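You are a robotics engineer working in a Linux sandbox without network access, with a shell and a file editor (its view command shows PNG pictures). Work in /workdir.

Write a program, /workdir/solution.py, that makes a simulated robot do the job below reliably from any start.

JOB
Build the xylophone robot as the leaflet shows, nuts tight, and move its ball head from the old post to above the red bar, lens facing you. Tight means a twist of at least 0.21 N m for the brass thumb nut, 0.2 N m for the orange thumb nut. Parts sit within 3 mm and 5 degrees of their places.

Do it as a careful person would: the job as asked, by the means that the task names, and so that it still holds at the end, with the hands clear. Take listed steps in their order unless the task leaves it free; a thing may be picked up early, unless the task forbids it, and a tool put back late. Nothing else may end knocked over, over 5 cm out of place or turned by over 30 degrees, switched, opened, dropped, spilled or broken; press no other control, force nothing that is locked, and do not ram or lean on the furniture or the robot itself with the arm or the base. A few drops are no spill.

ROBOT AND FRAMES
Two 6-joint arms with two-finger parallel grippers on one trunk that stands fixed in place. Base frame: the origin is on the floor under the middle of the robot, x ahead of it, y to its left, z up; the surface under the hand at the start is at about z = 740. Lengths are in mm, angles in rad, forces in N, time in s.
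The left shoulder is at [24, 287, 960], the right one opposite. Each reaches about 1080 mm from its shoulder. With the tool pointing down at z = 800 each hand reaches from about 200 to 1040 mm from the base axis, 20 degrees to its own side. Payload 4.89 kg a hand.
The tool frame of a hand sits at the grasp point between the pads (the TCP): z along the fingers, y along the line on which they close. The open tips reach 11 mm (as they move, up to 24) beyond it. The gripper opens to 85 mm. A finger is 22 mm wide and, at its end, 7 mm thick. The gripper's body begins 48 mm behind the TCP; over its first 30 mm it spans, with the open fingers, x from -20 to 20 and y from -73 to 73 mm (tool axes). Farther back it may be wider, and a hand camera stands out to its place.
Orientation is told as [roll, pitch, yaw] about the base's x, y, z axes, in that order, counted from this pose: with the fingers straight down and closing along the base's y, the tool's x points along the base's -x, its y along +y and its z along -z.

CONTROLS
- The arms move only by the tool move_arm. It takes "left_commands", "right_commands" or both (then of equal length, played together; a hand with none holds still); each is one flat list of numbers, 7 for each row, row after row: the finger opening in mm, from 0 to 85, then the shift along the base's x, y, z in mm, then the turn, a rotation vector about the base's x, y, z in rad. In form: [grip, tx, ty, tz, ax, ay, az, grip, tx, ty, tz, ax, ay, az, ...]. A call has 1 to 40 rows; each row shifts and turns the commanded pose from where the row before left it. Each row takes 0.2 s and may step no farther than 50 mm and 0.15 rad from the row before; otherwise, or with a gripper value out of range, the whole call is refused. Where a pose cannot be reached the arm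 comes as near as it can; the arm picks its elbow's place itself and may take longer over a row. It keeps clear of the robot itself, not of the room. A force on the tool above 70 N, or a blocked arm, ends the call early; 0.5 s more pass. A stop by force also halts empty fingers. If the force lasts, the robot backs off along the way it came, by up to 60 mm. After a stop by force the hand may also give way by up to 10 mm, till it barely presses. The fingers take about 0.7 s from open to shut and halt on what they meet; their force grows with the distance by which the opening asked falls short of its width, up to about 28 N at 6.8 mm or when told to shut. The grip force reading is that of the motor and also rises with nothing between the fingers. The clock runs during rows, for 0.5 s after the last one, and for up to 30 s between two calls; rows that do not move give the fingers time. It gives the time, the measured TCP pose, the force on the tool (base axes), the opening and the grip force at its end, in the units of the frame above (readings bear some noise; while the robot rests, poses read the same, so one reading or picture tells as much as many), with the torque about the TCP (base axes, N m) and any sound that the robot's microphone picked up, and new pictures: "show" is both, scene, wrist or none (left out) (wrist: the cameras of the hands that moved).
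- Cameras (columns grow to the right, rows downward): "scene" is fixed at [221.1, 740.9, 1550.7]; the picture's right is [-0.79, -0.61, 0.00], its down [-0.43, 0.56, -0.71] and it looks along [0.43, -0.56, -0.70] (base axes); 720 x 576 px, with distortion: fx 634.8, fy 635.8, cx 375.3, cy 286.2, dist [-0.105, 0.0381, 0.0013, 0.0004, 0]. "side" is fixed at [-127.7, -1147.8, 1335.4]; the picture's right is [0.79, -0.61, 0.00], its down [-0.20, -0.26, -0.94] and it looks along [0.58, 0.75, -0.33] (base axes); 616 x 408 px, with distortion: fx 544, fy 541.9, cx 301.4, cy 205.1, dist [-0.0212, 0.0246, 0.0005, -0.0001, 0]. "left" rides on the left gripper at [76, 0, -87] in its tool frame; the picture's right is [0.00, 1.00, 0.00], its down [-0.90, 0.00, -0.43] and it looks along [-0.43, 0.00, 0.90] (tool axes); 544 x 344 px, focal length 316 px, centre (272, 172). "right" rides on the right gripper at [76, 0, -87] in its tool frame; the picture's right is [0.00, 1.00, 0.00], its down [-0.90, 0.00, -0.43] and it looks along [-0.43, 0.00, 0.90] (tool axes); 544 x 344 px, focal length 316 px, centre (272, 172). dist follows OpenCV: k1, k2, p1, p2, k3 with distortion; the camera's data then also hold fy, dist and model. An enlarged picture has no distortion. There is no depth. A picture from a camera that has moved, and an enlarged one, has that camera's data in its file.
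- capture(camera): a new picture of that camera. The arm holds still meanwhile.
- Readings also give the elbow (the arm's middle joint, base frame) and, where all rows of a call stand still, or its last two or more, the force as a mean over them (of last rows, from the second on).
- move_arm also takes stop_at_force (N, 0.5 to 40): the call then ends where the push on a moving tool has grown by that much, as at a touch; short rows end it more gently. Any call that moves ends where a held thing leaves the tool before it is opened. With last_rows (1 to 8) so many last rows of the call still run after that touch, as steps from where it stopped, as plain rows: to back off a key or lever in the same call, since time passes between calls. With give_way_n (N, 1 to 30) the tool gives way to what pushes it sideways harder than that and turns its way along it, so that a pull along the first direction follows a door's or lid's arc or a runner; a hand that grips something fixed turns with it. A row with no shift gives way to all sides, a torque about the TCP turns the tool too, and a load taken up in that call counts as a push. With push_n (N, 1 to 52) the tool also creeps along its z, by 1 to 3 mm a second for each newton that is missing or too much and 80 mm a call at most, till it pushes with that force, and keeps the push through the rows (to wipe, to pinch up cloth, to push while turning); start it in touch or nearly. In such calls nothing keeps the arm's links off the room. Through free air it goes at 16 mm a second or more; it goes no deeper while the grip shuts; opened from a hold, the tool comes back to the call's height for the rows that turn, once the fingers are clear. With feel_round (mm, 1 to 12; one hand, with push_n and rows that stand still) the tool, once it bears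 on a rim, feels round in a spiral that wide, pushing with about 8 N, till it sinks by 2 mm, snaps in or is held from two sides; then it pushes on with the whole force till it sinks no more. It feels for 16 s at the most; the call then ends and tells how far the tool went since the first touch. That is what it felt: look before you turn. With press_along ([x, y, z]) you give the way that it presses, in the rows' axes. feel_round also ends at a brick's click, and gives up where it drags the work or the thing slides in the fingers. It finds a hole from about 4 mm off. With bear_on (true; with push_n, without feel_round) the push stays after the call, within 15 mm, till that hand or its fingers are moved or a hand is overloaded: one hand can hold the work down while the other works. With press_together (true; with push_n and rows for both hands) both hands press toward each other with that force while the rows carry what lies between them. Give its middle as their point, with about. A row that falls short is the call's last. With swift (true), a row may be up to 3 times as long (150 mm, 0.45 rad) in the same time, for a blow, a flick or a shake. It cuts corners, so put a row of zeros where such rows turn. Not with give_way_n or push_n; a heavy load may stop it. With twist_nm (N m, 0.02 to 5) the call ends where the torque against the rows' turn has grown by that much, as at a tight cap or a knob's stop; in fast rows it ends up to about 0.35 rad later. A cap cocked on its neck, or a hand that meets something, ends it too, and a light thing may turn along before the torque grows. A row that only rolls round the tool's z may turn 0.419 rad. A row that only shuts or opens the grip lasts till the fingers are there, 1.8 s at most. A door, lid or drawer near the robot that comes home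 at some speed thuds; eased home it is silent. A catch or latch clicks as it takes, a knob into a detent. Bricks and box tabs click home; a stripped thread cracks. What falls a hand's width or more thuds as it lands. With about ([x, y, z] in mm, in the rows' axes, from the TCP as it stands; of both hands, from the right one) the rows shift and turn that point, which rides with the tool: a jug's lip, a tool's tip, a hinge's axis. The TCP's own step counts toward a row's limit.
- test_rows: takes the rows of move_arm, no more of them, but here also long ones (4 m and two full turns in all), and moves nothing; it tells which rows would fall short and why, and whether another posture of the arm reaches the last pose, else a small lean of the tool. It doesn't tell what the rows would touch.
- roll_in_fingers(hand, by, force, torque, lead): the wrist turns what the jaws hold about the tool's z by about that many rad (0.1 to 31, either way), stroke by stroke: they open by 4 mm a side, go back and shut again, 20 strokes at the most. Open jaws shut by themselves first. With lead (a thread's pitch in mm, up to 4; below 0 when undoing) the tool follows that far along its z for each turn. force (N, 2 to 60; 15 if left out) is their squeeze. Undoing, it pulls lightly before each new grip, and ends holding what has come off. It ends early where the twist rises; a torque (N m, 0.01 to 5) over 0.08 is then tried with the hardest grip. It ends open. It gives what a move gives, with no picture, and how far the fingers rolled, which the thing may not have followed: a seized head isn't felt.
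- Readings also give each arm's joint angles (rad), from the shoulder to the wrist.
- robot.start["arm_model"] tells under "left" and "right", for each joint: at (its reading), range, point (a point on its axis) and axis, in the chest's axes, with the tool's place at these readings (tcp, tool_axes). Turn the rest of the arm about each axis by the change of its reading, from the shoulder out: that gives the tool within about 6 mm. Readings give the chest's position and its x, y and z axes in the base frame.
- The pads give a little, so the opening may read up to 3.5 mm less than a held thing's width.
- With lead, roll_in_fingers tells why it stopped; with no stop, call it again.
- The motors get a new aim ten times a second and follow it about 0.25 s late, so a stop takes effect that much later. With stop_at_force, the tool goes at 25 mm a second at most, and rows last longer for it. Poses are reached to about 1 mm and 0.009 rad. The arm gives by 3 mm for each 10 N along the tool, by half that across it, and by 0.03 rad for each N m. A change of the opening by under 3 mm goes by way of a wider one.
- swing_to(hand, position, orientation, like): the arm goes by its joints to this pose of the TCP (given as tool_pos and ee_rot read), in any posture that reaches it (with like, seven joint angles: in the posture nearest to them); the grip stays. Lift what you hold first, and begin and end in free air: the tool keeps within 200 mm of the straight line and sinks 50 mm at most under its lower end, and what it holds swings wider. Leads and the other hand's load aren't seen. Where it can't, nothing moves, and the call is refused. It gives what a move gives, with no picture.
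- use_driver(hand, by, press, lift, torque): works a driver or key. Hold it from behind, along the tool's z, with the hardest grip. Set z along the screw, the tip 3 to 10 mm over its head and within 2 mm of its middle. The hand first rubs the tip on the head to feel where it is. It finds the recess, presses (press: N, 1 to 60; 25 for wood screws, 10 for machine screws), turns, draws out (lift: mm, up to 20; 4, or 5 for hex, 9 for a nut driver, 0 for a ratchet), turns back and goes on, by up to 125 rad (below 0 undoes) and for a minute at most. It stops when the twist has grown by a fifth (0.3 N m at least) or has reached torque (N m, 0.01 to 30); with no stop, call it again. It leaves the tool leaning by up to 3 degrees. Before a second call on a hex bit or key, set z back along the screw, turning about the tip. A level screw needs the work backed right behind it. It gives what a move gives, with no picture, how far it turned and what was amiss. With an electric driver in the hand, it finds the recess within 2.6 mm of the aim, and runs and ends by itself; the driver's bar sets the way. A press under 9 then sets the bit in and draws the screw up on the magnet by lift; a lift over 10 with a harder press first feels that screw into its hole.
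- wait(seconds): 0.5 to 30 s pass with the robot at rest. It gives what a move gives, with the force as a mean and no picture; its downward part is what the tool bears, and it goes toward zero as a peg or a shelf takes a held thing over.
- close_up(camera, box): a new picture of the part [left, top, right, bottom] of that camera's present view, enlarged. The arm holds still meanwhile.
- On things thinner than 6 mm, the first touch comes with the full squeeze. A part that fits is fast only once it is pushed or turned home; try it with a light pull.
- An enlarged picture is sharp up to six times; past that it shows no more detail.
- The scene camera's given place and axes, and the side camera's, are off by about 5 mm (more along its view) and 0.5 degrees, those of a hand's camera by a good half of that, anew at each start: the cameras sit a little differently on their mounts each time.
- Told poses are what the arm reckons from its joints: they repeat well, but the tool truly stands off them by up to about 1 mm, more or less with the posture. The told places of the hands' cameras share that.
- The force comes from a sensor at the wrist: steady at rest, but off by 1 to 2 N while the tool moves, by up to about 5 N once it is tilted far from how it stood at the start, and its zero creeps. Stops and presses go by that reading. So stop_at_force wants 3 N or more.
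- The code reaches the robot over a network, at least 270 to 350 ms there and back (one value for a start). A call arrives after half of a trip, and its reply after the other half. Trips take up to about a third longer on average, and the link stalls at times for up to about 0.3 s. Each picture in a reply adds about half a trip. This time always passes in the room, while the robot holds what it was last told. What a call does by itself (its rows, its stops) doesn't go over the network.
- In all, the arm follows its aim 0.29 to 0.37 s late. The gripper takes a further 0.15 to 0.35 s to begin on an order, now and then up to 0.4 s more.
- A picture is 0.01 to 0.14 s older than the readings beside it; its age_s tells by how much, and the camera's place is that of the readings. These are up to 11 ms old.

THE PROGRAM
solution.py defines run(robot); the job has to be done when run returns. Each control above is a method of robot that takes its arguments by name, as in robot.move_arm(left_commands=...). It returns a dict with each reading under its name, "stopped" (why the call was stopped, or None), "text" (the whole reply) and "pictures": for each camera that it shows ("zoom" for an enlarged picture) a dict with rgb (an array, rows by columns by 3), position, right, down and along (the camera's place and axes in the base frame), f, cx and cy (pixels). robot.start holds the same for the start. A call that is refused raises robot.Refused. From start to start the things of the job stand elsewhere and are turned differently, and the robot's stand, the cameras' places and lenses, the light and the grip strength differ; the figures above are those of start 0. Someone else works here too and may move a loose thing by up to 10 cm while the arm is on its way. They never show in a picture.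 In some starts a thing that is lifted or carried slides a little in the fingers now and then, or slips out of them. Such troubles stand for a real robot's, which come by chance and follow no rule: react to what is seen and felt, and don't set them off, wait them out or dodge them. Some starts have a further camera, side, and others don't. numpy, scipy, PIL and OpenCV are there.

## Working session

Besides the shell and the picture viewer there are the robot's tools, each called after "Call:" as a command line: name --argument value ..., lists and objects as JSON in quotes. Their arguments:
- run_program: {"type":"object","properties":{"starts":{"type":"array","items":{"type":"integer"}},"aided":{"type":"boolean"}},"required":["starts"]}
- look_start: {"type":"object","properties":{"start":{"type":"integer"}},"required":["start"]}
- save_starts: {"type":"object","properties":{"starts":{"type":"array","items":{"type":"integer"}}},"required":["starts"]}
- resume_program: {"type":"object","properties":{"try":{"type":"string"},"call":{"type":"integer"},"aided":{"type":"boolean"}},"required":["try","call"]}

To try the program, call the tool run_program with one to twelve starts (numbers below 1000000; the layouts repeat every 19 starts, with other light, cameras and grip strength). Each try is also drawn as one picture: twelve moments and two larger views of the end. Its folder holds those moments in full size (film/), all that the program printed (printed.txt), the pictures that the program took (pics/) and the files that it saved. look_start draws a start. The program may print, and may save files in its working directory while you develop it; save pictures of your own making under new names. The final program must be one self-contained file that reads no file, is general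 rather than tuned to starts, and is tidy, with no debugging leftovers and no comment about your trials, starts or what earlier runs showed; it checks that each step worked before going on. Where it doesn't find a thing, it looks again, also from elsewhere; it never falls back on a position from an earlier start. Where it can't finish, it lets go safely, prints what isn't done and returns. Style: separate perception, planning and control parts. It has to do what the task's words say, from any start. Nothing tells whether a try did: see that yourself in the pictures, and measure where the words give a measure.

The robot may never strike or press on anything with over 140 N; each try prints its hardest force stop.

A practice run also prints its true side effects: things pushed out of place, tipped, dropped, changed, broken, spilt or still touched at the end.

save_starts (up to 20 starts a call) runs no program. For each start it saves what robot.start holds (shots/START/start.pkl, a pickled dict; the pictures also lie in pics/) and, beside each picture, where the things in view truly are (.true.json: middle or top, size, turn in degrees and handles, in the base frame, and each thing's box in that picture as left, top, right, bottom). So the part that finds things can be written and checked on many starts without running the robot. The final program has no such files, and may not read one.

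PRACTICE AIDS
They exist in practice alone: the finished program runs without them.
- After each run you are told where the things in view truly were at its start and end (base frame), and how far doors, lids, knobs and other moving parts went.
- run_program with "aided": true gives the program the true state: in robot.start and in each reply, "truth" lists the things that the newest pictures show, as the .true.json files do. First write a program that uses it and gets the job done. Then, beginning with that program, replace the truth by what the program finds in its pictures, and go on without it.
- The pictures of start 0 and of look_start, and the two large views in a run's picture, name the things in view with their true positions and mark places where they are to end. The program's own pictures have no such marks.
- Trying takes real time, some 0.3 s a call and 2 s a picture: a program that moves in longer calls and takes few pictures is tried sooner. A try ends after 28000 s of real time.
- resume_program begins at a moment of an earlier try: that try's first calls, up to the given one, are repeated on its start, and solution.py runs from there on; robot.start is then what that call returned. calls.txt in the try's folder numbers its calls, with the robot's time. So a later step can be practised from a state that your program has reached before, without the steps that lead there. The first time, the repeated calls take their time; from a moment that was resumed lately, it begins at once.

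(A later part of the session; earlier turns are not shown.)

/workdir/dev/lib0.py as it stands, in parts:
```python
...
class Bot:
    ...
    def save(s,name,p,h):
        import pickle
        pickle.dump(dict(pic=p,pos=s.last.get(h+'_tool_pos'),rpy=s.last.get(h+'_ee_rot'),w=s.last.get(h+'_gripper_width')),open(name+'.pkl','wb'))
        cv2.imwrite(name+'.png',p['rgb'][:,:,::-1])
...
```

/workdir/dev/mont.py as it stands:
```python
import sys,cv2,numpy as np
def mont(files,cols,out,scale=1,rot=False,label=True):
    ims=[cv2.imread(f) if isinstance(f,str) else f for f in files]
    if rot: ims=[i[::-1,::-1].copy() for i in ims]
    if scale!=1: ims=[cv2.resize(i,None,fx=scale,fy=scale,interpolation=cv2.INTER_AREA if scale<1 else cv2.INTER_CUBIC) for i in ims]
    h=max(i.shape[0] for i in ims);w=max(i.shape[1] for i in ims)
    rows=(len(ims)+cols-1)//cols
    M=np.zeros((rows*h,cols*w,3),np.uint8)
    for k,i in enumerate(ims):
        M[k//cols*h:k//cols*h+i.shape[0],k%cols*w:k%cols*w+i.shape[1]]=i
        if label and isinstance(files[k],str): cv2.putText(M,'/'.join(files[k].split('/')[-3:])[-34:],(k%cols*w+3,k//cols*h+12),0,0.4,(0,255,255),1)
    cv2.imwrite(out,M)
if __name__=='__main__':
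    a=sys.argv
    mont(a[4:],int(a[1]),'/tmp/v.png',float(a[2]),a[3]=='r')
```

Call:
run_program --starts '[0]' --aided true

```text
start 0: the program ran to its end; ended at 103 s after 83 calls; force stops 0; side effects: none; picture: runs/006_start0/film.png
truly, at the start (base frame, mm): neck column middle [796.0, -100.0, 767.0], turned 95.0 degrees; lower neck link middle [724.0, -340.0, 758.0], turned -100.0 degrees; upper neck link middle [468.0, -219.0, 758.0], turned 35.0 degrees; head collar middle [854.0, -477.0, 746.0], turned -106.0 degrees; ball head middle [740.0, -221.0, 832.0], turned 180.0 degrees; striker carriage middle [885.0, 444.0, 755.0], turned 137.0 degrees; striker solenoid middle [791.0, 103.0, 760.0], turned 140.0 degrees; striker mallet middle [647.0, 215.0, 757.0], turned -92.0 degrees; striker carriage middle [367.0, 315.0, 755.0], turned 115.0 degrees; striker solenoid middle [760.0, 174.0, 760.0], turned -57.0 degrees; striker mallet middle [649.0, 277.0, 757.0], turned -92.0 degrees; striker carriage middle [678.0, 403.0, 755.0], turned -73.0 degrees; striker solenoid middle [749.0, 269.0, 760.0], turned 153.0 degrees; striker mallet middle [652.0, 339.0, 757.0], turned -92.0 degrees; brass thumb nut middle [627.0, -420.0, 747.0], turned -157.0 degrees; orange thumb nut middle [699.0, -509.0, 747.0], turned -49.0 degrees
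truly, at the end (base frame, mm): neck column middle [796.0, -100.0, 767.0], turned 95.0 degrees; lower neck link middle [724.0, -340.0, 758.0], turned -100.0 degrees; upper neck link middle [468.0, -219.0, 758.0], turned 35.0 degrees; head collar middle [854.0, -477.0, 746.0], turned -106.0 degrees; ball head middle [740.0, -221.0, 832.0], turned 180.0 degrees; striker carriage middle [885.0, 444.0, 755.0], turned 137.0 degrees; striker solenoid middle [791.0, 103.0, 760.0], turned 140.0 degrees; striker mallet middle [647.0, 215.0, 757.0], turned -92.0 degrees; striker carriage middle [367.0, 315.0, 755.0], turned 115.0 degrees; striker solenoid middle [760.0, 174.0, 760.0], turned -57.0 degrees; striker mallet middle [649.0, 277.0, 757.0], turned -92.0 degrees; striker carriage middle [678.0, 403.0, 755.0], turned -73.0 degrees; striker solenoid middle [749.0, 269.0, 760.0], turned 153.0 degrees; striker mallet middle [652.0, 339.0, 757.0], turned -92.0 degrees; brass thumb nut middle [627.0, -420.0, 747.0], turned -157.0 degrees; orange thumb nut middle [699.0, -509.0, 747.0], turned -49.0 degrees
right [ 500. -560. 1100.] [499.8, -560.1, 1100.6] [0.003, -0.002, 0.0] None
left [729.75081432 403.         914.38084757] [729.2, 403.3, 915.0] [0.0, 0.302, 0.0] None
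left [637.73796902 482.10521418 896.50247921] [637.7, 482.3, 896.7] [0.005, -0.604, -1.1] None
left [714.93796316 322.28907803 896.50247921] [715.4, 323.3, 896.7] [0.0, -0.602, 2.002] None
left [606.64505613 380.92732927 904.68193416] [607.7, 382.0, 904.8] [0.002, -0.502, 0.295] None
left [700.75081432 277.         909.38084757] [701.7, 278.1, 909.5] [-0.002, 0.305, 0.0] None
left [642.7212351  188.46049944 891.50247921] [642.7, 190.2, 891.0] [-0.005, -0.6, 1.499] None
left [574.30909823 277.         899.68193416] [574.9, 277.5, 899.4] [-0.005, -0.506, 0.0] None
left [800.75081432 269.         914.38084757] [800.7, 270.0, 913.1] [-0.004, 0.299, -0.001] None
left [660.23814981 269.         896.50247921] [660.1, 270.0, 895.0] [-0.002, -0.599, -0.004] None
left [ 500.  560. 1100.] [500.1, 560.7, 1098.9] [-0.007, -0.003, 0.0] None
right [ 775.75081432 -340.          909.38084757] [775.0, -340.5, 909.5] [-0.001, 0.298, -0.002] None
right [ 635.23814981 -340.          891.50247921] [634.4, -340.2, 891.2] [-0.004, -0.602, 0.002] None
right [ 683.64433354 -402.85022667  899.68193416] [683.2, -403.8, 899.3] [0.0, -0.501, 1.0] None
right [ 519.75081432 -219.          909.38084757] [519.2, -220.2, 909.5] [-0.005, 0.297, 0.003] None
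right [ 462.71657462 -293.50380006  899.68193416] [462.4, -294.2, 900.1] [-0.002, -0.497, 1.499] None
right [ 423.54180654 -219.          911.63671956] [422.4, -219.8, 911.9] [0.001, -0.302, 0.0] None
right [ 678.75081432 -420.          901.38084757] [677.8, -420.8, 900.9] [0.005, 0.3, 0.005] None
right [ 525.05408047 -420.          873.95913661] [524.0, -420.4, 874.5] [0.002, -0.696, 0.002] None
right [ 750.75081432 -509.          901.38084757] [749.9, -509.1, 901.6] [0.0, 0.296, 0.004] None
right [ 597.05408047 -509.          873.95913661] [595.7, -509.3, 874.9] [-0.005, -0.696, 0.004] None
right [ 905.75081432 -477.          900.38084757] [894.0, -477.9, 898.7] [0.0, 0.261, 0.001] None
right [ 752.05408047 -477.          872.95913661] [739.9, -478.5, 872.7] [0.0, -0.735, 0.002] None
```

```bash
cd /workdir; R=runs/006_start0; python3 dev/mont.py 3 1 n $R/car{0,1,2,3}_z.png $R/sol{0,1}_z.png $R/mal{0,1,2}_z.png $R/mal1_{tip,ball}.png $R/mal0_tip.png; cp /tmp/v.png /tmp/v0.png;  python3 dev/mont.py 3 1 n $R/low{0,1}_{z,stud,hole}.png $R/up1_{z,stud,hole}.png $R/{br,or,col}1_z.png
```

```text
(no output)
```

View /tmp/v0.png

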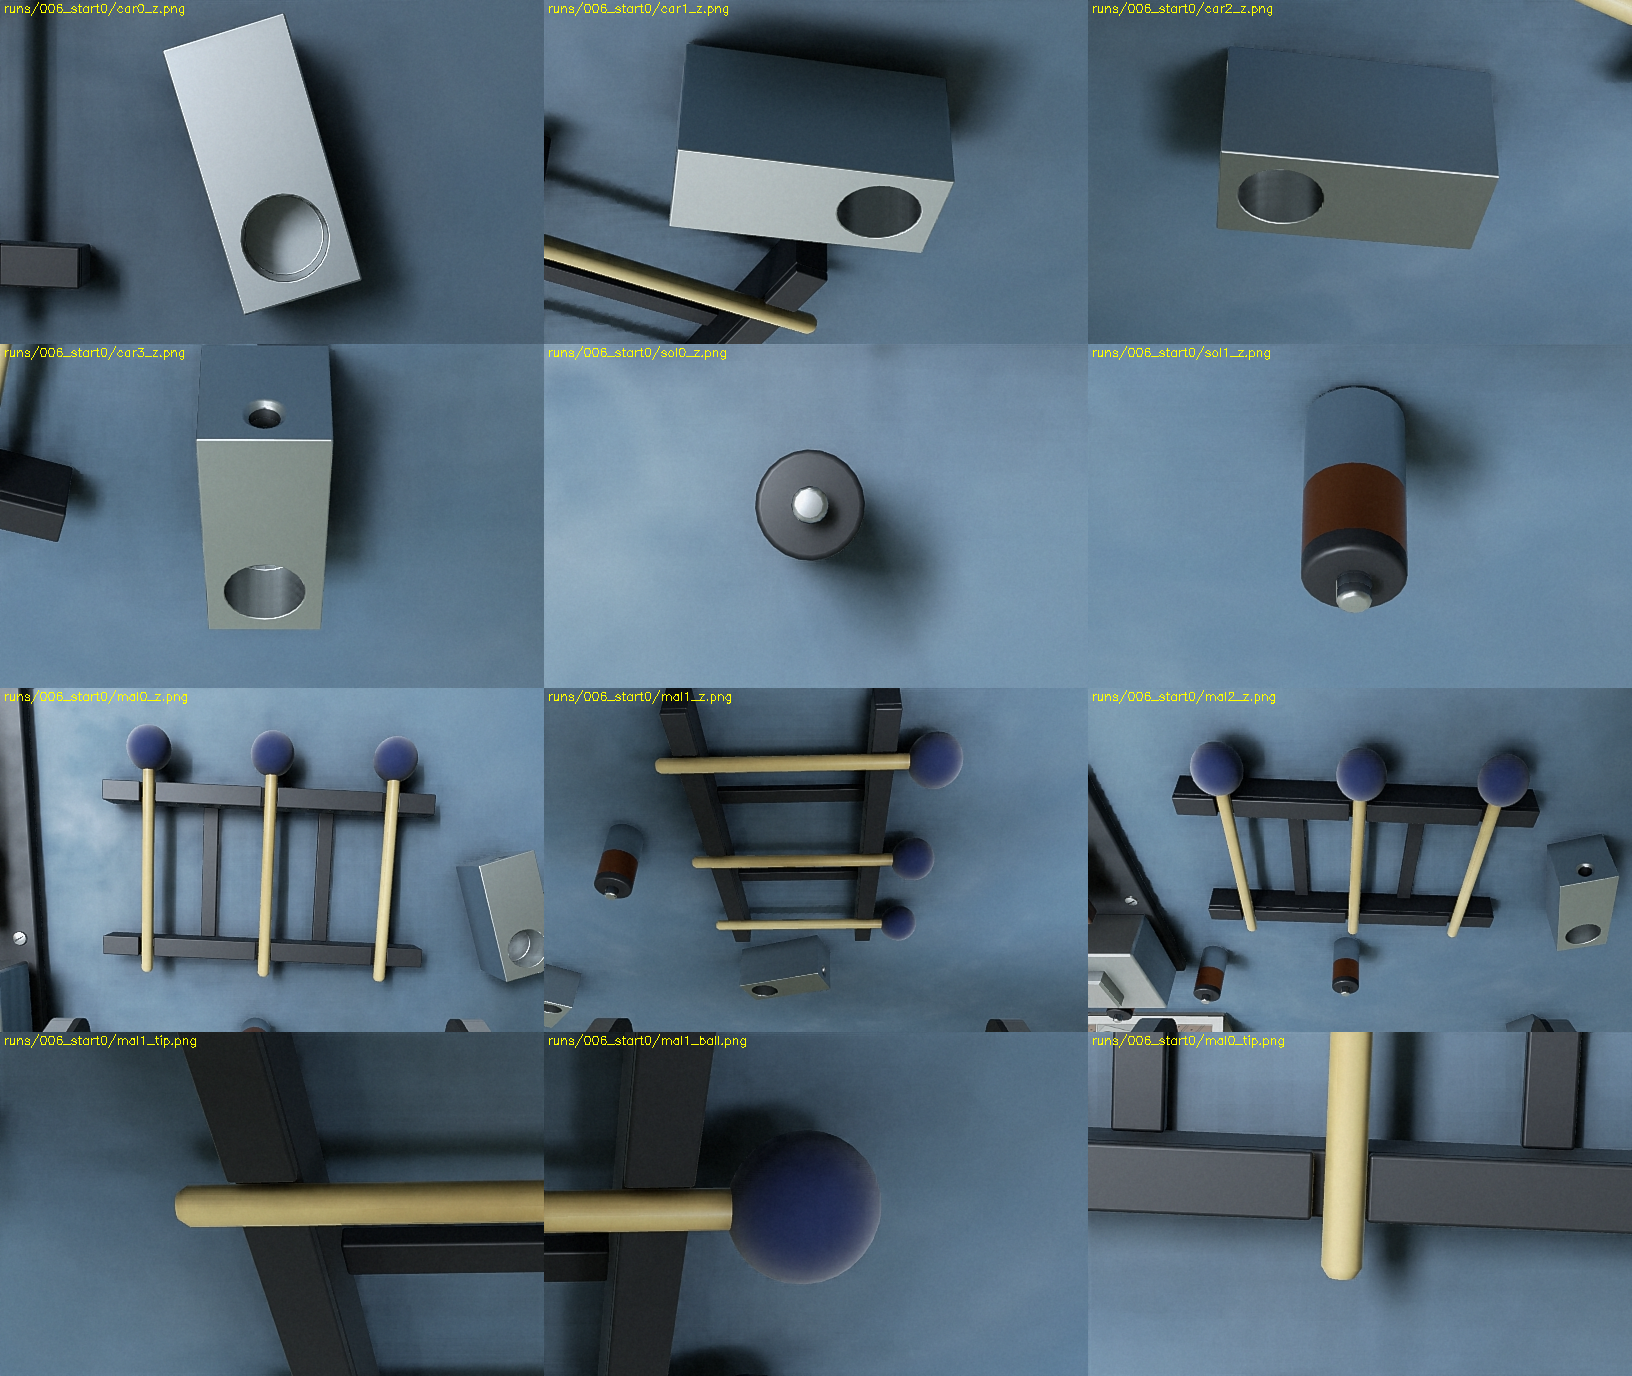

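View /tmp/v.png

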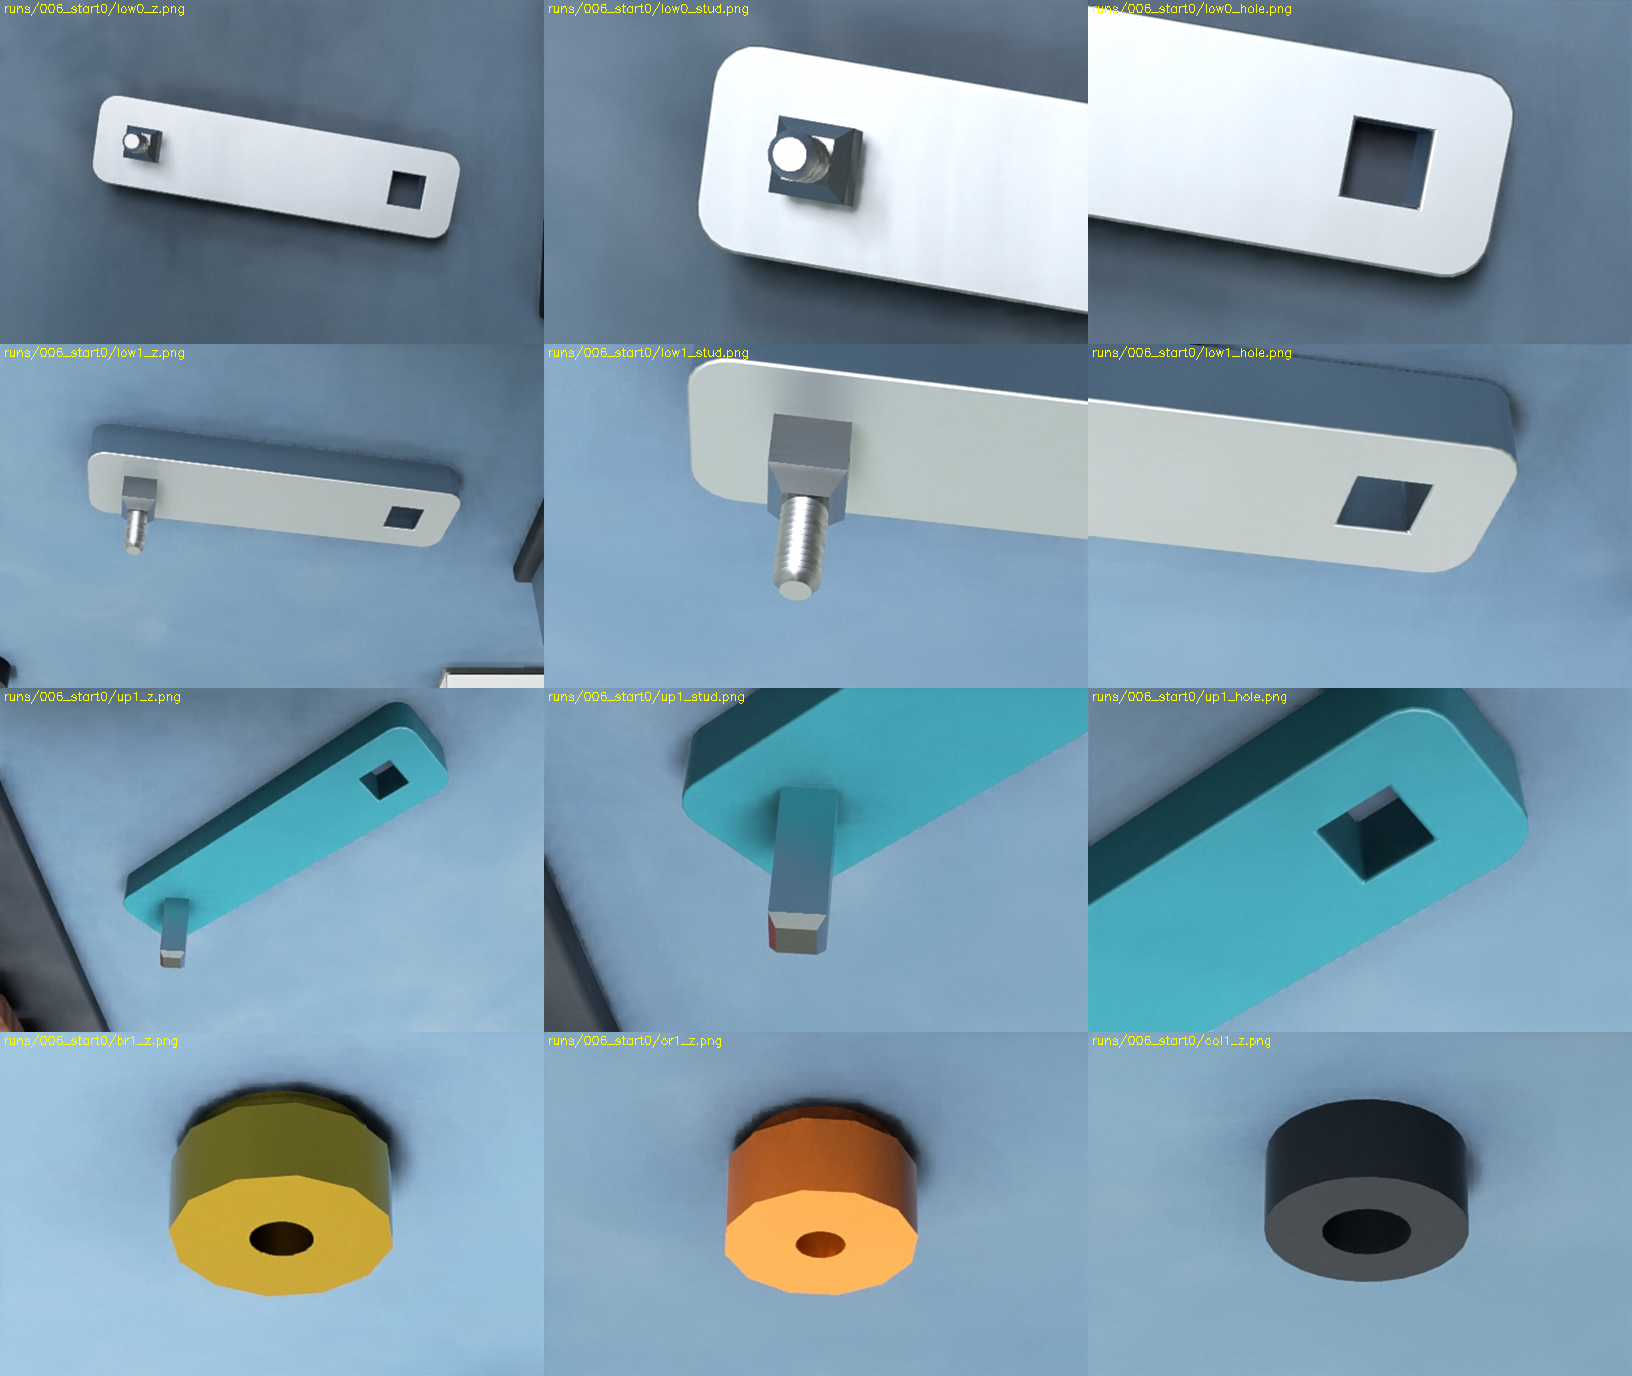

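```bash
cd /workdir; cat > dev/ba0.py <<'E'
import pickle,glob,numpy as np,cv2
from scipy.spatial.transform import Rotation as Rot
from scipy.optimize import least_squares
def load(f):
    d=pickle.load(open(f,'rb')); p=d['pic']
    R=np.array([p['right'],p['down'],p['along']]).T
    U,_,V=np.linalg.svd(R); p['R']=U@V
    return p
def proj(p,P,c=np.zeros(6)):
    R=p['R']@Rot.from_rotvec(c[3:]).as_matrix(); C=p['position']+p['R']@c[:3]
    q=(P-C)@R
    return np.stack([p['cx']+p['f']*q[...,0]/q[...,2],p['cy']+p['f']*q[...,1]/q[...,2]],-1)
def back(p,uv,z,c=np.zeros(6)):
    R=p['R']@Rot.from_rotvec(c[3:]).as_matrix(); C=p['position']+p['R']@c[:3]
    uv=np.asarray(uv,float)
    d=np.stack([(uv[...,0]-p['cx'])/p['f'],(uv[...,1]-p['cy'])/p['f'],np.ones(uv.shape[:-1])],-1)@R.T
    return C+d*((z-C[2])/d[...,2])[...,None]
if __name__=='__main__':
    p=load('runs/005_start0/v0_b.pkl'); print({k:v for k,v in p.items() if k!='rgb'})
    print(pickle.load(open('runs/005_start0/v0_b.pkl','rb'))['pos'])
    for uv in [(119,47),(190,47),(260,48),(330,48),(400,48),(470,49),(131,169),(199,169),(267,169),(335,169),(402,169),(470,170)]: print(back(p,uv,768))
    ims=[]
    for i in range(7):
        ims.append(f'runs/005_start0/v{i}_a.png');ims.append(f'runs/005_start0/v{i}_b.png')
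    from mont import mont
    mont(ims[2:],4,'/tmp/v.png',0.75)
E
python3 dev/ba0.py
```

```text
{'position': array([ 649.5,  -50.3, 1099.8]), 'right': array([-5.0e-04,  1.0e+00,  1.3e-03]), 'down': array([9.815e-01, 2.000e-04, 1.914e-01]), 'along': array([ 0.1914,  0.0014, -0.9815]), 'f': 654.6, 'cx': 474.4, 'cy': 298.6, 'age_s': 0.093, 'R': array([[-4.82135165e-04,  9.81511619e-01,  1.91401958e-01],
       [ 9.99999015e-01,  2.20967524e-04,  1.38584004e-03],
       [ 1.31792448e-03,  1.91402438e-01, -9.81510759e-01]])}
[701.8, -50.6, 997.3]
[ 591.17629562 -220.5145488   768.        ]
[ 591.15196154 -186.44671296  768.        ]
[ 591.58325914 -152.87798223  768.        ]
[ 591.5593091  -119.26265898  768.        ]
[591.53535265 -85.63835413 768.        ]
[591.96710033 -52.00543064 768.        ]
[ 648.6321251  -220.49485254  768.        ]
[ 648.61571583 -186.72476875  768.        ]
[ 648.59930216 -152.94561803  768.        ]
[ 648.58288408 -119.15739671  768.        ]
[648.56670313 -85.85718595 768.        ]
[649.03817231 -52.05133847 768.        ]
```

View /tmp/v.png

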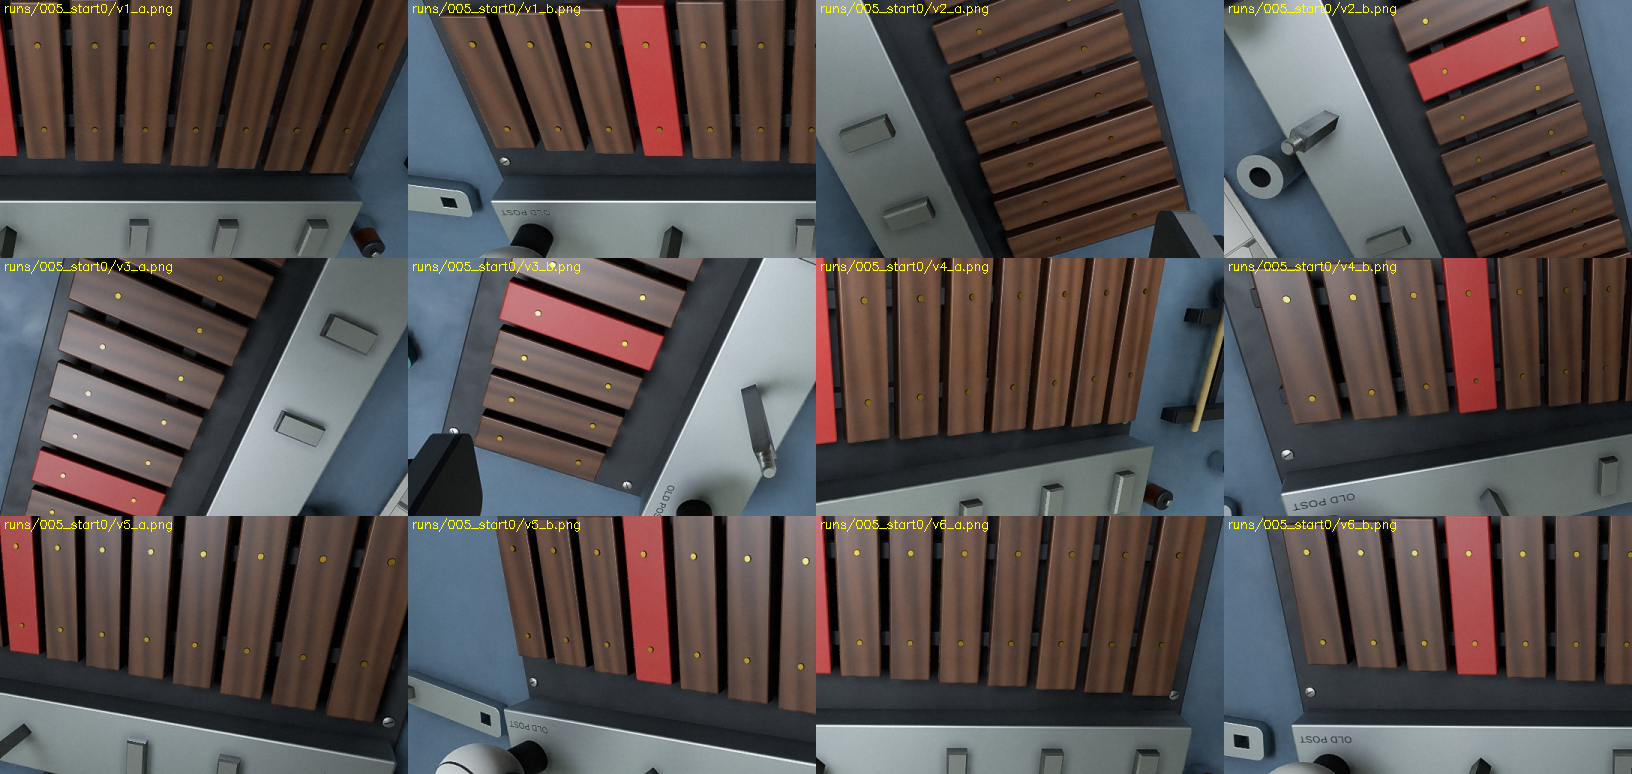

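```bash
cd /workdir; cat > dev/ba1.py <<'E'
import sys; sys.path.insert(0,'dev')
from ba0 import *
def nail_obs(p,P,c,rng=6):
    im=cv2.GaussianBlur(p['rgb'].astype(np.float32),(0,0),0.8)
    gx=cv2.Sobel(im,cv2.CV_32F,1,0)/8; gy=cv2.Sobel(im,cv2.CV_32F,0,1)/8
    out=[]
    a=np.linspace(0,2*np.pi,24,endpoint=False)
    for k,X in enumerate(P):
        ring=X+2.0*np.stack([np.cos(a),np.sin(a),0*a],1)
        uv=proj(p,ring,c); m=proj(p,X,c)
        if not(14<m[0]<530 and 14<m[1]<330): continue
        t=np.roll(uv,-1,0)-np.roll(uv,1,0); n=np.stack([t[:,1],-t[:,0]],1); n/=np.linalg.norm(n,axis=1)[:,None]
        if (n*(uv-m)).sum()<0: n=-n
        g=np.arange(-rng,rng+.01,0.25); dx,dy=np.meshgrid(g,g)
        U=(uv[None,:,0]+dx.reshape(-1,1)).astype(np.float32); V=(uv[None,:,1]+dy.reshape(-1,1)).astype(np.float32)
        G=cv2.remap(gx,U,V,cv2.INTER_CUBIC)*n[None,:,0,None]+cv2.remap(gy,U,V,cv2.INTER_CUBIC)*n[None,:,1,None]
        s=np.sqrt(np.linalg.norm(G,axis=2)).mean(1); i=s.argmax()
        w=np.maximum(s-0.93*s[i],0)*(np.hypot(dx.ravel()-dx.ravel()[i],dy.ravel()-dy.ravel()[i])<2)
        if s[i]>2: out.append((k,m+[(w*dx.ravel()).sum()/w.sum(),(w*dy.ravel()).sum()/w.sum()]))
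    return out
def nails(q):
    x,y,z,yaw,pitch,gap=q
    L=np.array([[s*gap/2,(i-3)*pitch,0] for s in(-1,1) for i in range(11)])
    return L@Rot.from_rotvec([0,0,yaw]).as_matrix().T+[x,y,z]
if __name__=='__main__':
  pics=[load(f'runs/005_start0/v{i}_{k}.pkl') for i in range(7) for k in 'ab']
  x=np.r_[np.zeros(6),620,-120,768,0,33.7,57]
  for it in range(4):
    obs=[nail_obs(p,nails(x[6:]),x[:6],8 if it<2 else 3) for p in pics]
    def res(x):
        N=nails(x[6:]); return np.concatenate([(proj(p,N[[k for k,_ in o]],x[:6])-np.array([u for _,u in o])).ravel() for p,o in zip(pics,obs)])
    r=least_squares(res,x,loss='soft_l1',f_scale=0.5,x_scale=[1,1,1,.003,.003,.003,1,1,1,.003,1,1]); x=r.x
    print(np.round(x,4),np.median(abs(r.fun)),len(r.fun))
  N=nails(x[6:])
  for p,o in zip(pics,obs):
    e=back(p,np.array([u for _,u in o]),x[8],x[:6])-N[[k for k,_ in o]]
    print(len(o),np.round(np.median(e,0)[:2],2),np.round(np.median(abs(e-np.median(e,0)),0)[:2],2))
  np.save('dev/cal_left0.npy',x[:6])
E
python3 dev/ba1.py
```

```text
[ 3.418000e-01 -4.183000e-01 -3.171000e-01 -4.300000e-03  6.100000e-03
  2.700000e-03  6.215257e+02 -1.161879e+02  7.714230e+02 -4.300000e-03
  3.318520e+01  5.632570e+01] 0.37679725503434724 356
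[ 3.018000e-01 -2.876000e-01 -1.281200e+00 -4.400000e-03  6.800000e-03
 -5.000000e-04  6.216371e+02 -1.163969e+02  7.713538e+02 -1.100000e-03
  3.326440e+01  5.647660e+01] 0.37403499848221955 356
[ 3.018000e-01 -2.932000e-01 -1.236800e+00 -4.400000e-03  6.800000e-03
 -2.000000e-04  6.216209e+02 -1.163729e+02  7.713676e+02 -1.400000e-03
  3.326010e+01  5.646570e+01] 0.3658308076203447 356
[ 2.935000e-01 -2.896000e-01 -1.285400e+00 -4.400000e-03  6.900000e-03
 -5.000000e-04  6.216380e+02 -1.163934e+02  7.713545e+02 -1.100000e-03
  3.326440e+01  5.647320e+01] 0.38008412323421226 356
14 [-0.16  0.05] [0.04 0.07]
12 [-0.28 -0.27] [0.1  0.18]
14 [-0.17  0.13] [0.05 0.02]
12 [-0.2  0.3] [0.06 0.12]
11 [0.11 0.05] [0.04 0.07]
12 [-0.   -0.16] [0.08 0.08]
11 [-0.02 -0.07] [0.16 0.23]
9 [ 0.16 -0.68] [0.03 0.25]
14 [ 0.32 -0.11] [0.05 0.02]
14 [ 0.18 -0.12] [0.11 0.08]
16 [ 0.35 -0.23] [0.21 0.32]
13 [0.39 0.02] [0.05 0.16]
14 [-0.33 -0.09] [0.08 0.11]
12 [-0.08  0.21] [0.05 0.09]
```

```bash
cd /workdir; cat > dev/eng0.py <<'E'
import pickle,glob,numpy as np,cv2
from scipy.spatial.transform import Rotation as Rot
from scipy.optimize import least_squares
def pose(p=(0,0,0),rv=(0,0,0)):
    T=np.eye(4); T[:3,:3]=Rot.from_rotvec(rv).as_matrix(); T[:3,3]=p; return T
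def app(T,P): return P@T[:3,:3].T+T[:3,3]
inv=np.linalg.inv
def rect(l,w,c=(0,0),a=0):
    P=np.array([[1,1],[-1,1],[-1,-1],[1,-1]])*[l/2,w/2]
    return P@np.array([[np.cos(a),np.sin(a)],[-np.sin(a),np.cos(a)]])+c
def circ(r,c=(0,0),n=24):
    a=np.arange(n)*2*np.pi/n; return np.stack([np.cos(a),np.sin(a)],1)*r+c
def rrect(l,w,r,c=(0,0)):
    return np.concatenate([rect(l-2*r,w-2*r)[k]+r*np.stack([np.cos(a),np.sin(a)],1) for k in range(4) for a in [np.linspace(0,np.pi/2,4)+k*np.pi/2]])+c
def lift(P,z): return np.c_[P,np.full(len(P),z)]
class Shape:
    def __init__(s): s.a=[];s.b=[];s.tubes=[];s.balls=[];s.solids=[]
    def loop(s,P): s.a+=list(P); s.b+=list(np.roll(P,-1,0)); return s
    def line(s,a,b): s.a.append(np.array(a,float)); s.b.append(np.array(b,float)); return s
    def solid(s,P):
        from scipy.spatial import ConvexHull
        s.solids.append(np.unique(np.round(ConvexHull(P).equations,6),axis=0)); return s
    def prism(s,O,z0,z1,top=None,bottom=True,upright=True):
        A=lift(O,z0);B=lift(O if top is None else top,z1)
        s.loop(B)
        if bottom: s.loop(A)
        if upright: s.a+=list(A); s.b+=list(B)
        return s.solid(np.r_[A,B])
    def cyl(s,r,z0,z1,c=(0,0),bottom=True,n=24):
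        s.tubes.append((np.r_[c,z0],np.r_[c,z1],r)); return s.prism(circ(r,c,n),z0,z1,bottom=bottom,upright=False)
    def segs(s,eye):
        A=list(s.a);B=list(s.b)
        for a,b,r in s.tubes:
            u=(b-a)/np.linalg.norm(b-a); e=eye-a; e=e-u*(e@u); d=np.linalg.norm(e); e=e/d; k=min(r/d,1); w=np.cross(u,e)
            for g in(-1,1):
                o=r*(k*e+g*np.sqrt(1-k*k)*w); A.append(a+o);B.append(b+o)
        for c,r in s.balls:
            e=eye-c; d=np.linalg.norm(e); e=e/d; u=np.cross(e,[0.6,0.8,0]); u/=np.linalg.norm(u); v=np.cross(e,u)
            C=circ(r*np.sqrt(1-(r/d)**2),n=72); P=c+e*r*r/d+C[:,:1]*u+C[:,1:]*v
            A+=list(P);B+=list(np.roll(P,-1,0))
        return np.array(A),np.array(B)
    def hidden(s,P,eye):
        D=eye-P; h=np.zeros(len(P),bool)
        for E in s.solids:
            n=E[:,:3]; d0=P@n.T+E[:,3]+0.15; dn=D@n.T
            t=-d0/np.where(abs(dn)<1e-9,1e-9,dn)
            h|=np.where(dn<0,t,0).max(1).clip(0)<np.where(dn>=0,t,1).min(1)
        for c,r in s.balls:
            t=(((c-P)*D).sum(1)/(D*D).sum(1)).clip(0,1); h|=np.linalg.norm(P+t[:,None]*D-c,axis=1)<r-0.2
        return h
    def layout(s,eye,step):
        A,B=s.segs(eye); L=np.linalg.norm(B-A,axis=1); n=np.maximum(1,np.round(L/step)).astype(int)
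        i=np.repeat(np.arange(len(A)),n); f=np.concatenate([(np.arange(k)+.5)/k for k in n])
        P=A[i]+f[:,None]*(B-A)[i]; k=~s.hidden(P,eye); return i[k],f[k]
    def pts(s,eye,lay):
        A,B=s.segs(eye); i,f=lay; D=(B-A)[i]; return A[i]+f[:,None]*D,D/np.linalg.norm(D,axis=1)[:,None]
HALF=0.5
class View:
    def __init__(s,f,cal=np.zeros(6)):
        d=pickle.load(open(f,'rb')); p=d['pic']; s.name=f; s.d=d
        R=np.array([p['right'],p['down'],p['along']]).T; U,_,V=np.linalg.svd(R)
        s.told=np.eye(4); s.told[:3,:3]=U@V; s.told[:3,3]=p['position']
        s.f=p['f']; s.c=np.array([p['cx'],p['cy']])-HALF; s.rgb=p['rgb']
        s.im=cv2.GaussianBlur(p['rgb'].astype(np.float32),(0,0),0.7); s.setcal(cal)
    def setcal(s,c,e=np.zeros(6)): s.T=s.told@pose(c[:3],c[3:])@pose(e[:3],e[3:]); s.eye=s.T[:3,3]
    def proj(s,P):
        q=(P-s.eye)@s.T[:3,:3]; return s.c+s.f*q[...,:2]/q[...,2:]
    def back(s,uv,z,axis=2):
        uv=np.asarray(uv,float); d=np.concatenate([(uv-s.c)/s.f,np.ones(uv.shape[:-1]+(1,))],-1)@s.T[:3,:3].T
        return s.eye+d*((z-s.eye[axis])/d[...,axis])[...,None]
    def search(s,P,D,rng):
        uv=s.proj(P); t=s.proj(P+0.1*D)-uv; t/=np.linalg.norm(t,axis=1)[:,None]+1e-9; n=np.stack([t[:,1],-t[:,0]],1)
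        k=np.arange(-rng-2,rng+2.01,0.5); prof=0
        for o in(-1.5,0,1.5):
            G=(uv[:,None]+o*t[:,None]+k[None,:,None]*n[:,None]).astype(np.float32)
            prof=prof+cv2.remap(s.im,G[...,0],G[...,1],cv2.INTER_CUBIC,borderMode=cv2.BORDER_REPLICATE)/3
        g=np.linalg.norm(prof[:,2:]-prof[:,:-2],axis=2); k=k[1:-1]
        pk=(g[:,1:-1]>=g[:,2:])&(g[:,1:-1]>g[:,:-2])
        sc=np.where(pk,np.sqrt(g[:,1:-1])*np.exp(-0.5*(k[1:-1]/rng)**2),0); j=sc.argmax(1)+1; r=np.arange(len(P))
        a,b,c=g[r,j-1],g[r,j],g[r,j+1]; off=k[j]+0.25*(a-c)/np.minimum(a-2*b+c,-1e-6)
        H,W=s.im.shape[:2]
        ok=(sc.max(1)>0)&(b>4)&(uv[:,0]>3)&(uv[:,0]<W-4)&(uv[:,1]>3)&(uv[:,1]<H-4)
        return uv+off[:,None]*n,n,ok
    def draw(s,sh,T,scale=2):
        im=cv2.resize(s.rgb[:,:,::-1],None,fx=scale,fy=scale,interpolation=cv2.INTER_CUBIC); e=app(inv(T),s.eye)
        P,_=sh.pts(e,sh.layout(e,3*np.linalg.norm(e)/s.f))
        for u in (s.proj(app(T,P))+.5)*scale-.5: cv2.circle(im,(int(round(u[0]*16)),int(round(u[1]*16))),12,(0,255,0),-1,cv2.LINE_AA,4)
        return im
def fit(make,q0,views,free=None,cal=None,fitcal=False,rngs=(8,5,3,2,2),pervw=0.4,step=2.):
    """make(q)->(shape,T)"""
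    q=dict(q0); names=[k for k in q if free is None or k in free]
    x=np.r_[[q[k] for k in names],cal,np.zeros(3*len(views))]; N=len(names)
    def setup(x):
        for j,v in enumerate(views): v.setcal(x[N:N+6] if fitcal else cal,np.r_[x[N+6+3*j:N+9+3*j],0,0,0])
        return make({**q,**dict(zip(names,x[:N]))})
    for rng in rngs:
        sh,T=setup(x); M=[]
        for v in views:
            e=app(inv(T),v.eye); lay=sh.layout(e,step); P,D=sh.pts(e,lay)
            u,n,ok=v.search(app(T,P),D@T[:3,:3].T,rng); M.append(((lay[0][ok],lay[1][ok]),u[ok],n[ok]))
        def res(x):
            sh,T=setup(x); o=[]
            for v,(lay,u,n) in zip(views,M):
                P,_=sh.pts(app(inv(T),v.eye),lay); o.append(((v.proj(app(T,P))-u)*n).sum(1))
            return np.concatenate(o)
        for it in range(3):
            r=res(x); w=1/(1+(r/(rng/3))**2)
            J=np.stack([(res(x+1e-4*np.eye(len(x))[k])-r)/1e-4 for k in range(len(x))],1)
            pr=np.r_[np.zeros(N+6),np.full(3*len(views),25/pervw**2)]
            x=x-np.linalg.solve(J.T@(w[:,None]*J)+np.diag(pr+1e-2),J.T@(w*r)+pr*x)
    sh,T=setup(x); q.update(zip(names,x[:N]))
    print('res',np.round(np.median(abs(r)),2),len(r),{k:round(float(q[k]),3) for k in names},'cal',np.round(x[N:N+6],4),'maxview',np.round(abs(x[N+6:]).max(),2))
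    return q,sh,T,x[N:N+6]
E
cat > dev/m1.py <<'E'
import sys; sys.path.insert(0,'dev')
from eng0 import *
cal=np.load('dev/cal_left0.npy')
for n,uvs,z in [('v0_ten',[(118,137),(163,137),(118,238),(161,238),(113,126),(165,126),(357,137),(398,137),(343,126),(391,126),(100,72),(100,286)],778),('v0_post',[(321,100),(342,120),(301,117)],778),('v0_full',[(81,165),(457,165),(453,225),(78,12),(462,12)],778)]:
    v=View(f'runs/005_start0/{n}.pkl',cal)
    print(n); print(np.round(v.back(uvs,z),1))
def tri(L):
    A=np.zeros((3,3));b=np.zeros(3)
    for n,uv in L:
        v=View(f'runs/005_start0/{n}.pkl',cal); d=v.back(uv,0)-v.eye; d/=np.linalg.norm(d); M=np.eye(3)-np.outer(d,d); A+=M;b+=M@v.eye
    return np.linalg.solve(A,b)
print('post tip',tri([('v0_post',(258,203)),('v2_post',(241,226))]))
print('post foot',tri([('v0_post',(321,100)),('v2_post',(321,146))]))
print('col top',tri([('v0_post',(370,310)),('v2_post',(183,287))]))
from mont import mont
mont([f'runs/005_start0/v{i}_{k}.png' for i in (1,3,4) for k in('ten','post','head')],3,'/tmp/v.png')
E
python3 dev/m1.py
```

```text
v0_ten
[[726.5 -21.8 778. ]
 [726.5  -8.6 778. ]
 [757.4 -21.2 778. ]
 [757.4  -8.4 778. ]
 [723.2 -23.3 778. ]
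 [723.2  -8.1 778. ]
 [726.5  48.3 778. ]
 [726.5  60.3 778. ]
 [723.2  44.  778. ]
 [723.2  58.  778. ]
 [707.2 -27.3 778. ]
 [772.5 -26.4 778. ]]
v0_post
[[ 730.3 -116.2  778. ]
 [ 737.2 -109.5  778. ]
 [ 736.1 -123.1  778. ]]
v0_full
[[ 706.6 -244.   778. ]
 [ 706.3  146.   778. ]
 [ 772.3  149.4  778. ]
 [ 560.2 -230.   778. ]
 [ 558.6  133.4  778. ]]
post tip [ 736.31564054 -116.24654635  860.02860365]
post foot [ 737.75437482 -120.87491473  763.69136915]
col top [797.24558697 -99.53702425 794.15696884]
```

View /tmp/v.png

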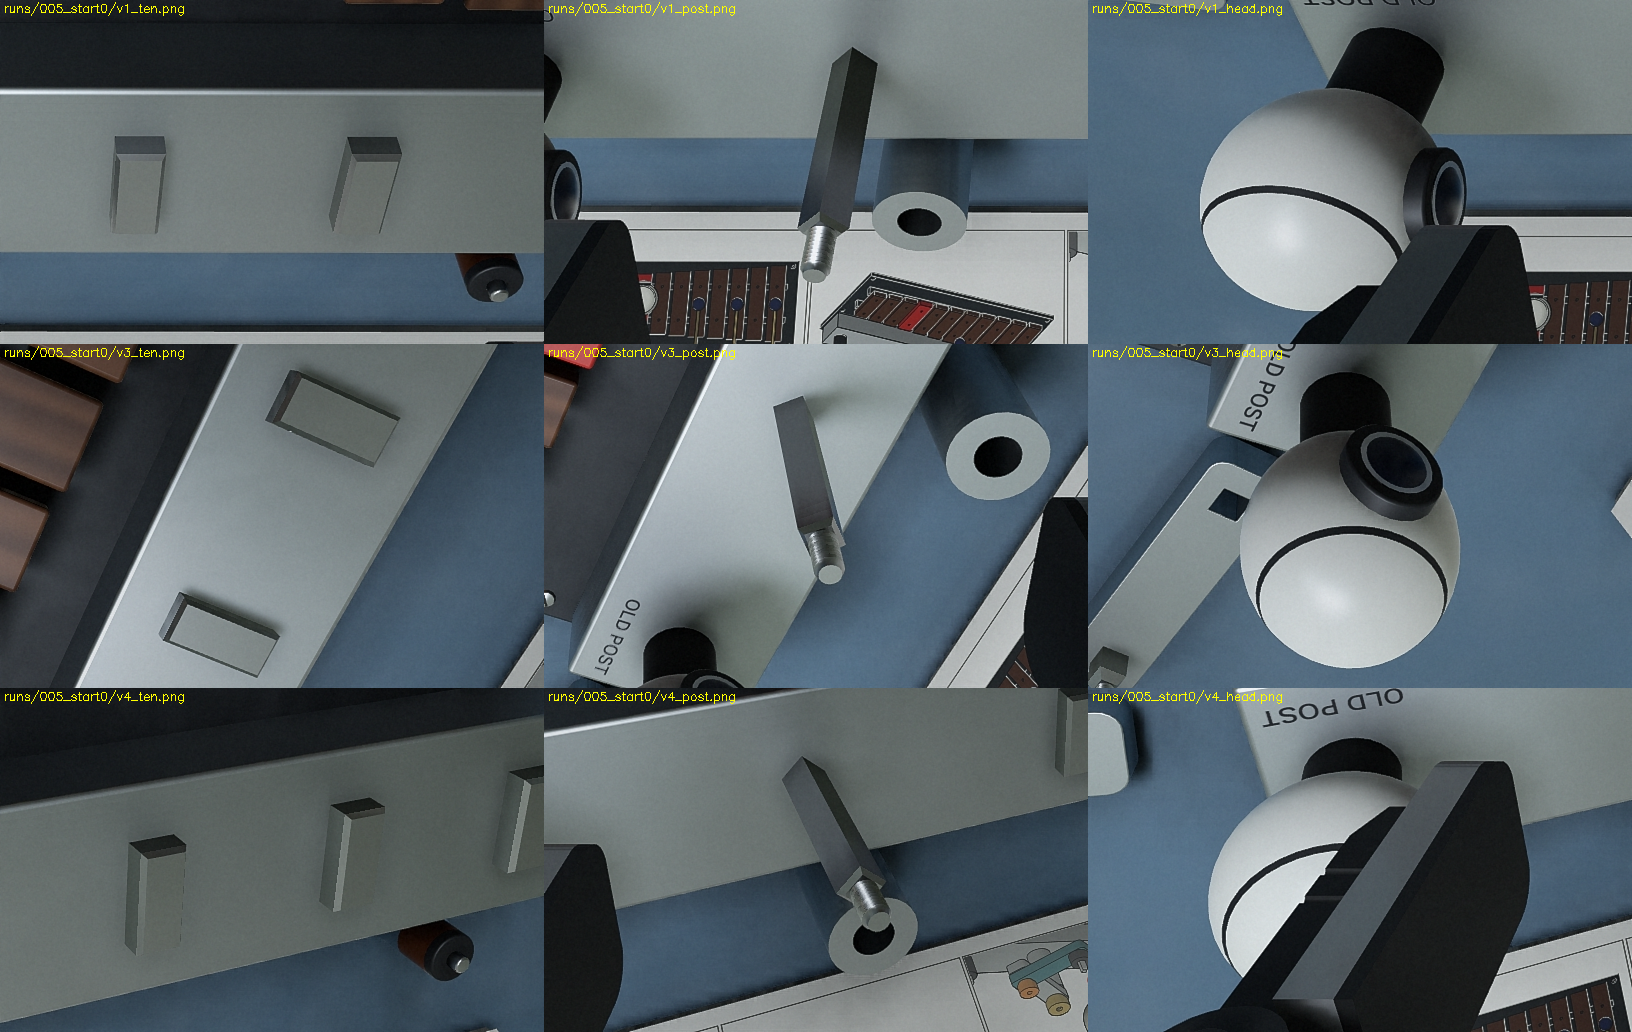

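```bash
cd /workdir; cat > dev/m2.py <<'E'
import sys; sys.path.insert(0,'dev')
from eng0 import *
import eng0
from mont import mont
cal=np.load('dev/cal_left0.npy')
def base(q):
    g=type('o',(),q); s=Shape()
    for k in(-1,1):
        for i in range(11): s.loop(lift(circ(g.nr,(g.nx+k*g.gap/2,g.ny+(i-3)*g.pitch),12),g.nz))
    s.prism(rect(g.bw,g.by1-g.by0,(g.bx,(g.by0+g.by1)/2)),6,g.bz,bottom=False,upright=False)
    for i in range(3):
        c=(g.tx,g.ty+i*g.tp)
        s.prism(rect(g.tl,g.tw,c),g.bz,g.tz1); s.prism(rect(g.tl,g.tw,c),g.tz1,g.tz2,top=rect(g.tl-2*g.tc,g.tw-2*g.tc,c),bottom=False)
    s.prism(rect(g.pw,g.pw,a=g.pa),g.bz,g.pz1); s.prism(rect(g.pw,g.pw,a=g.pa),g.pz1,g.pz2,top=rect(g.pw2,g.pw2,a=g.pa),bottom=False)
    s.cyl(g.sr,g.pz2,g.sz-1.2,bottom=False); s.loop(lift(circ(g.sr2),g.sz))
    s.cyl(g.orad,g.bz,66,(g.ox,g.oy)); s.balls.append((np.array([g.ox,g.oy,g.hz]),g.hr))
    return s,pose((g.x,g.y,740),(0,0,g.yaw))
q=dict(x=736.5,y=-116.3,yaw=0,nr=2,nx=-115,ny=0,gap=56.5,pitch=33.26,nz=31.4,bw=64,bx=2,by0=-127,by1=262,bz=40,tx=2,ty=100,tp=66.5,tl=32,tw=14,tz1=45,tz2=47,tc=1.3,pw=10,pa=np.pi/4,pz1=103,pz2=106,pw2=8,sr=4,sz=120,sr2=2.8,orad=13,ox=3,oy=-106,hz=92,hr=26)
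if __name__=='__main__':
  views=[View(f'runs/005_start0/v{i}_{k}.pkl',cal) for i in range(7) for k in('a','b','ten','post','head')]
  q,sh,T,c=fit(base,q,views,cal=cal,rngs=(10,7,5,3),step=3)
  q,sh,T,c=fit(base,q,views,cal=cal,fitcal=True,rngs=(4,3,2,2),step=2)
  pickle.dump((q,c),open('dev/base0.pkl','wb'))
  mont([views[i].draw(sh,T,1) for i in (0,1,2,3,4,7,8,9,17,18,19,16)],3,'/tmp/v.png')
E
time python3 dev/m2.py
```

```text
res 0.35 10001 {'x': 736.692, 'y': -116.205, 'yaw': -0.001, 'nr': 0.721, 'nx': -114.873, 'ny': -0.519, 'gap': 56.492, 'pitch': 33.311, 'nz': 28.801, 'bw': 66.211, 'bx': 2.499, 'by0': -128.737, 'by1': 262.051, 'bz': 39.123, 'tx': 2.01, 'ty': 99.654, 'tp': 66.556, 'tl': 31.95, 'tw': 13.752, 'tz1': 46.483, 'tz2': 48.852, 'tc': 0.858, 'pw': 10.103, 'pa': 0.779, 'pz1': 104.231, 'pz2': 106.688, 'pw2': 7.866, 'sr': 3.949, 'sz': 120.214, 'sr2': 3.065, 'orad': 12.997, 'ox': 4.095, 'oy': -106.787, 'hz': 89.701, 'hr': 28.252} cal [ 2.9350e-01 -2.8960e-01 -1.2854e+00 -4.4000e-03  6.9000e-03 -5.0000e-04] maxview 0.39
res 0.22 13514 {'x': 735.682, 'y': -115.091, 'yaw': 0.003, 'nr': 0.671, 'nx': -113.14, 'ny': -0.685, 'gap': 55.848, 'pitch': 32.815, 'nz': 28.635, 'bw': 65.164, 'bx': 2.451, 'by0': -127.039, 'by1': 257.865, 'bz': 38.783, 'tx': 2.096, 'ty': 98.263, 'tp': 65.529, 'tl': 31.834, 'tw': 13.938, 'tz1': 46.061, 'tz2': 47.919, 'tc': 1.172, 'pw': 9.94, 'pa': 0.781, 'pz1': 103.059, 'pz2': 105.003, 'pw2': 7.597, 'sr': 3.954, 'sz': 118.725, 'sr2': 3.006, 'orad': 12.816, 'ox': 4.056, 'oy': -105.346, 'hz': 88.587, 'hr': 27.834} cal [-2.0800e-02 -8.3050e-01  3.9525e+00 -3.0000e-03  7.6000e-03 -4.0000e-03] maxview 0.34
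real	1m33.177s
user	1m35.347s
sys	0m0.362s
```

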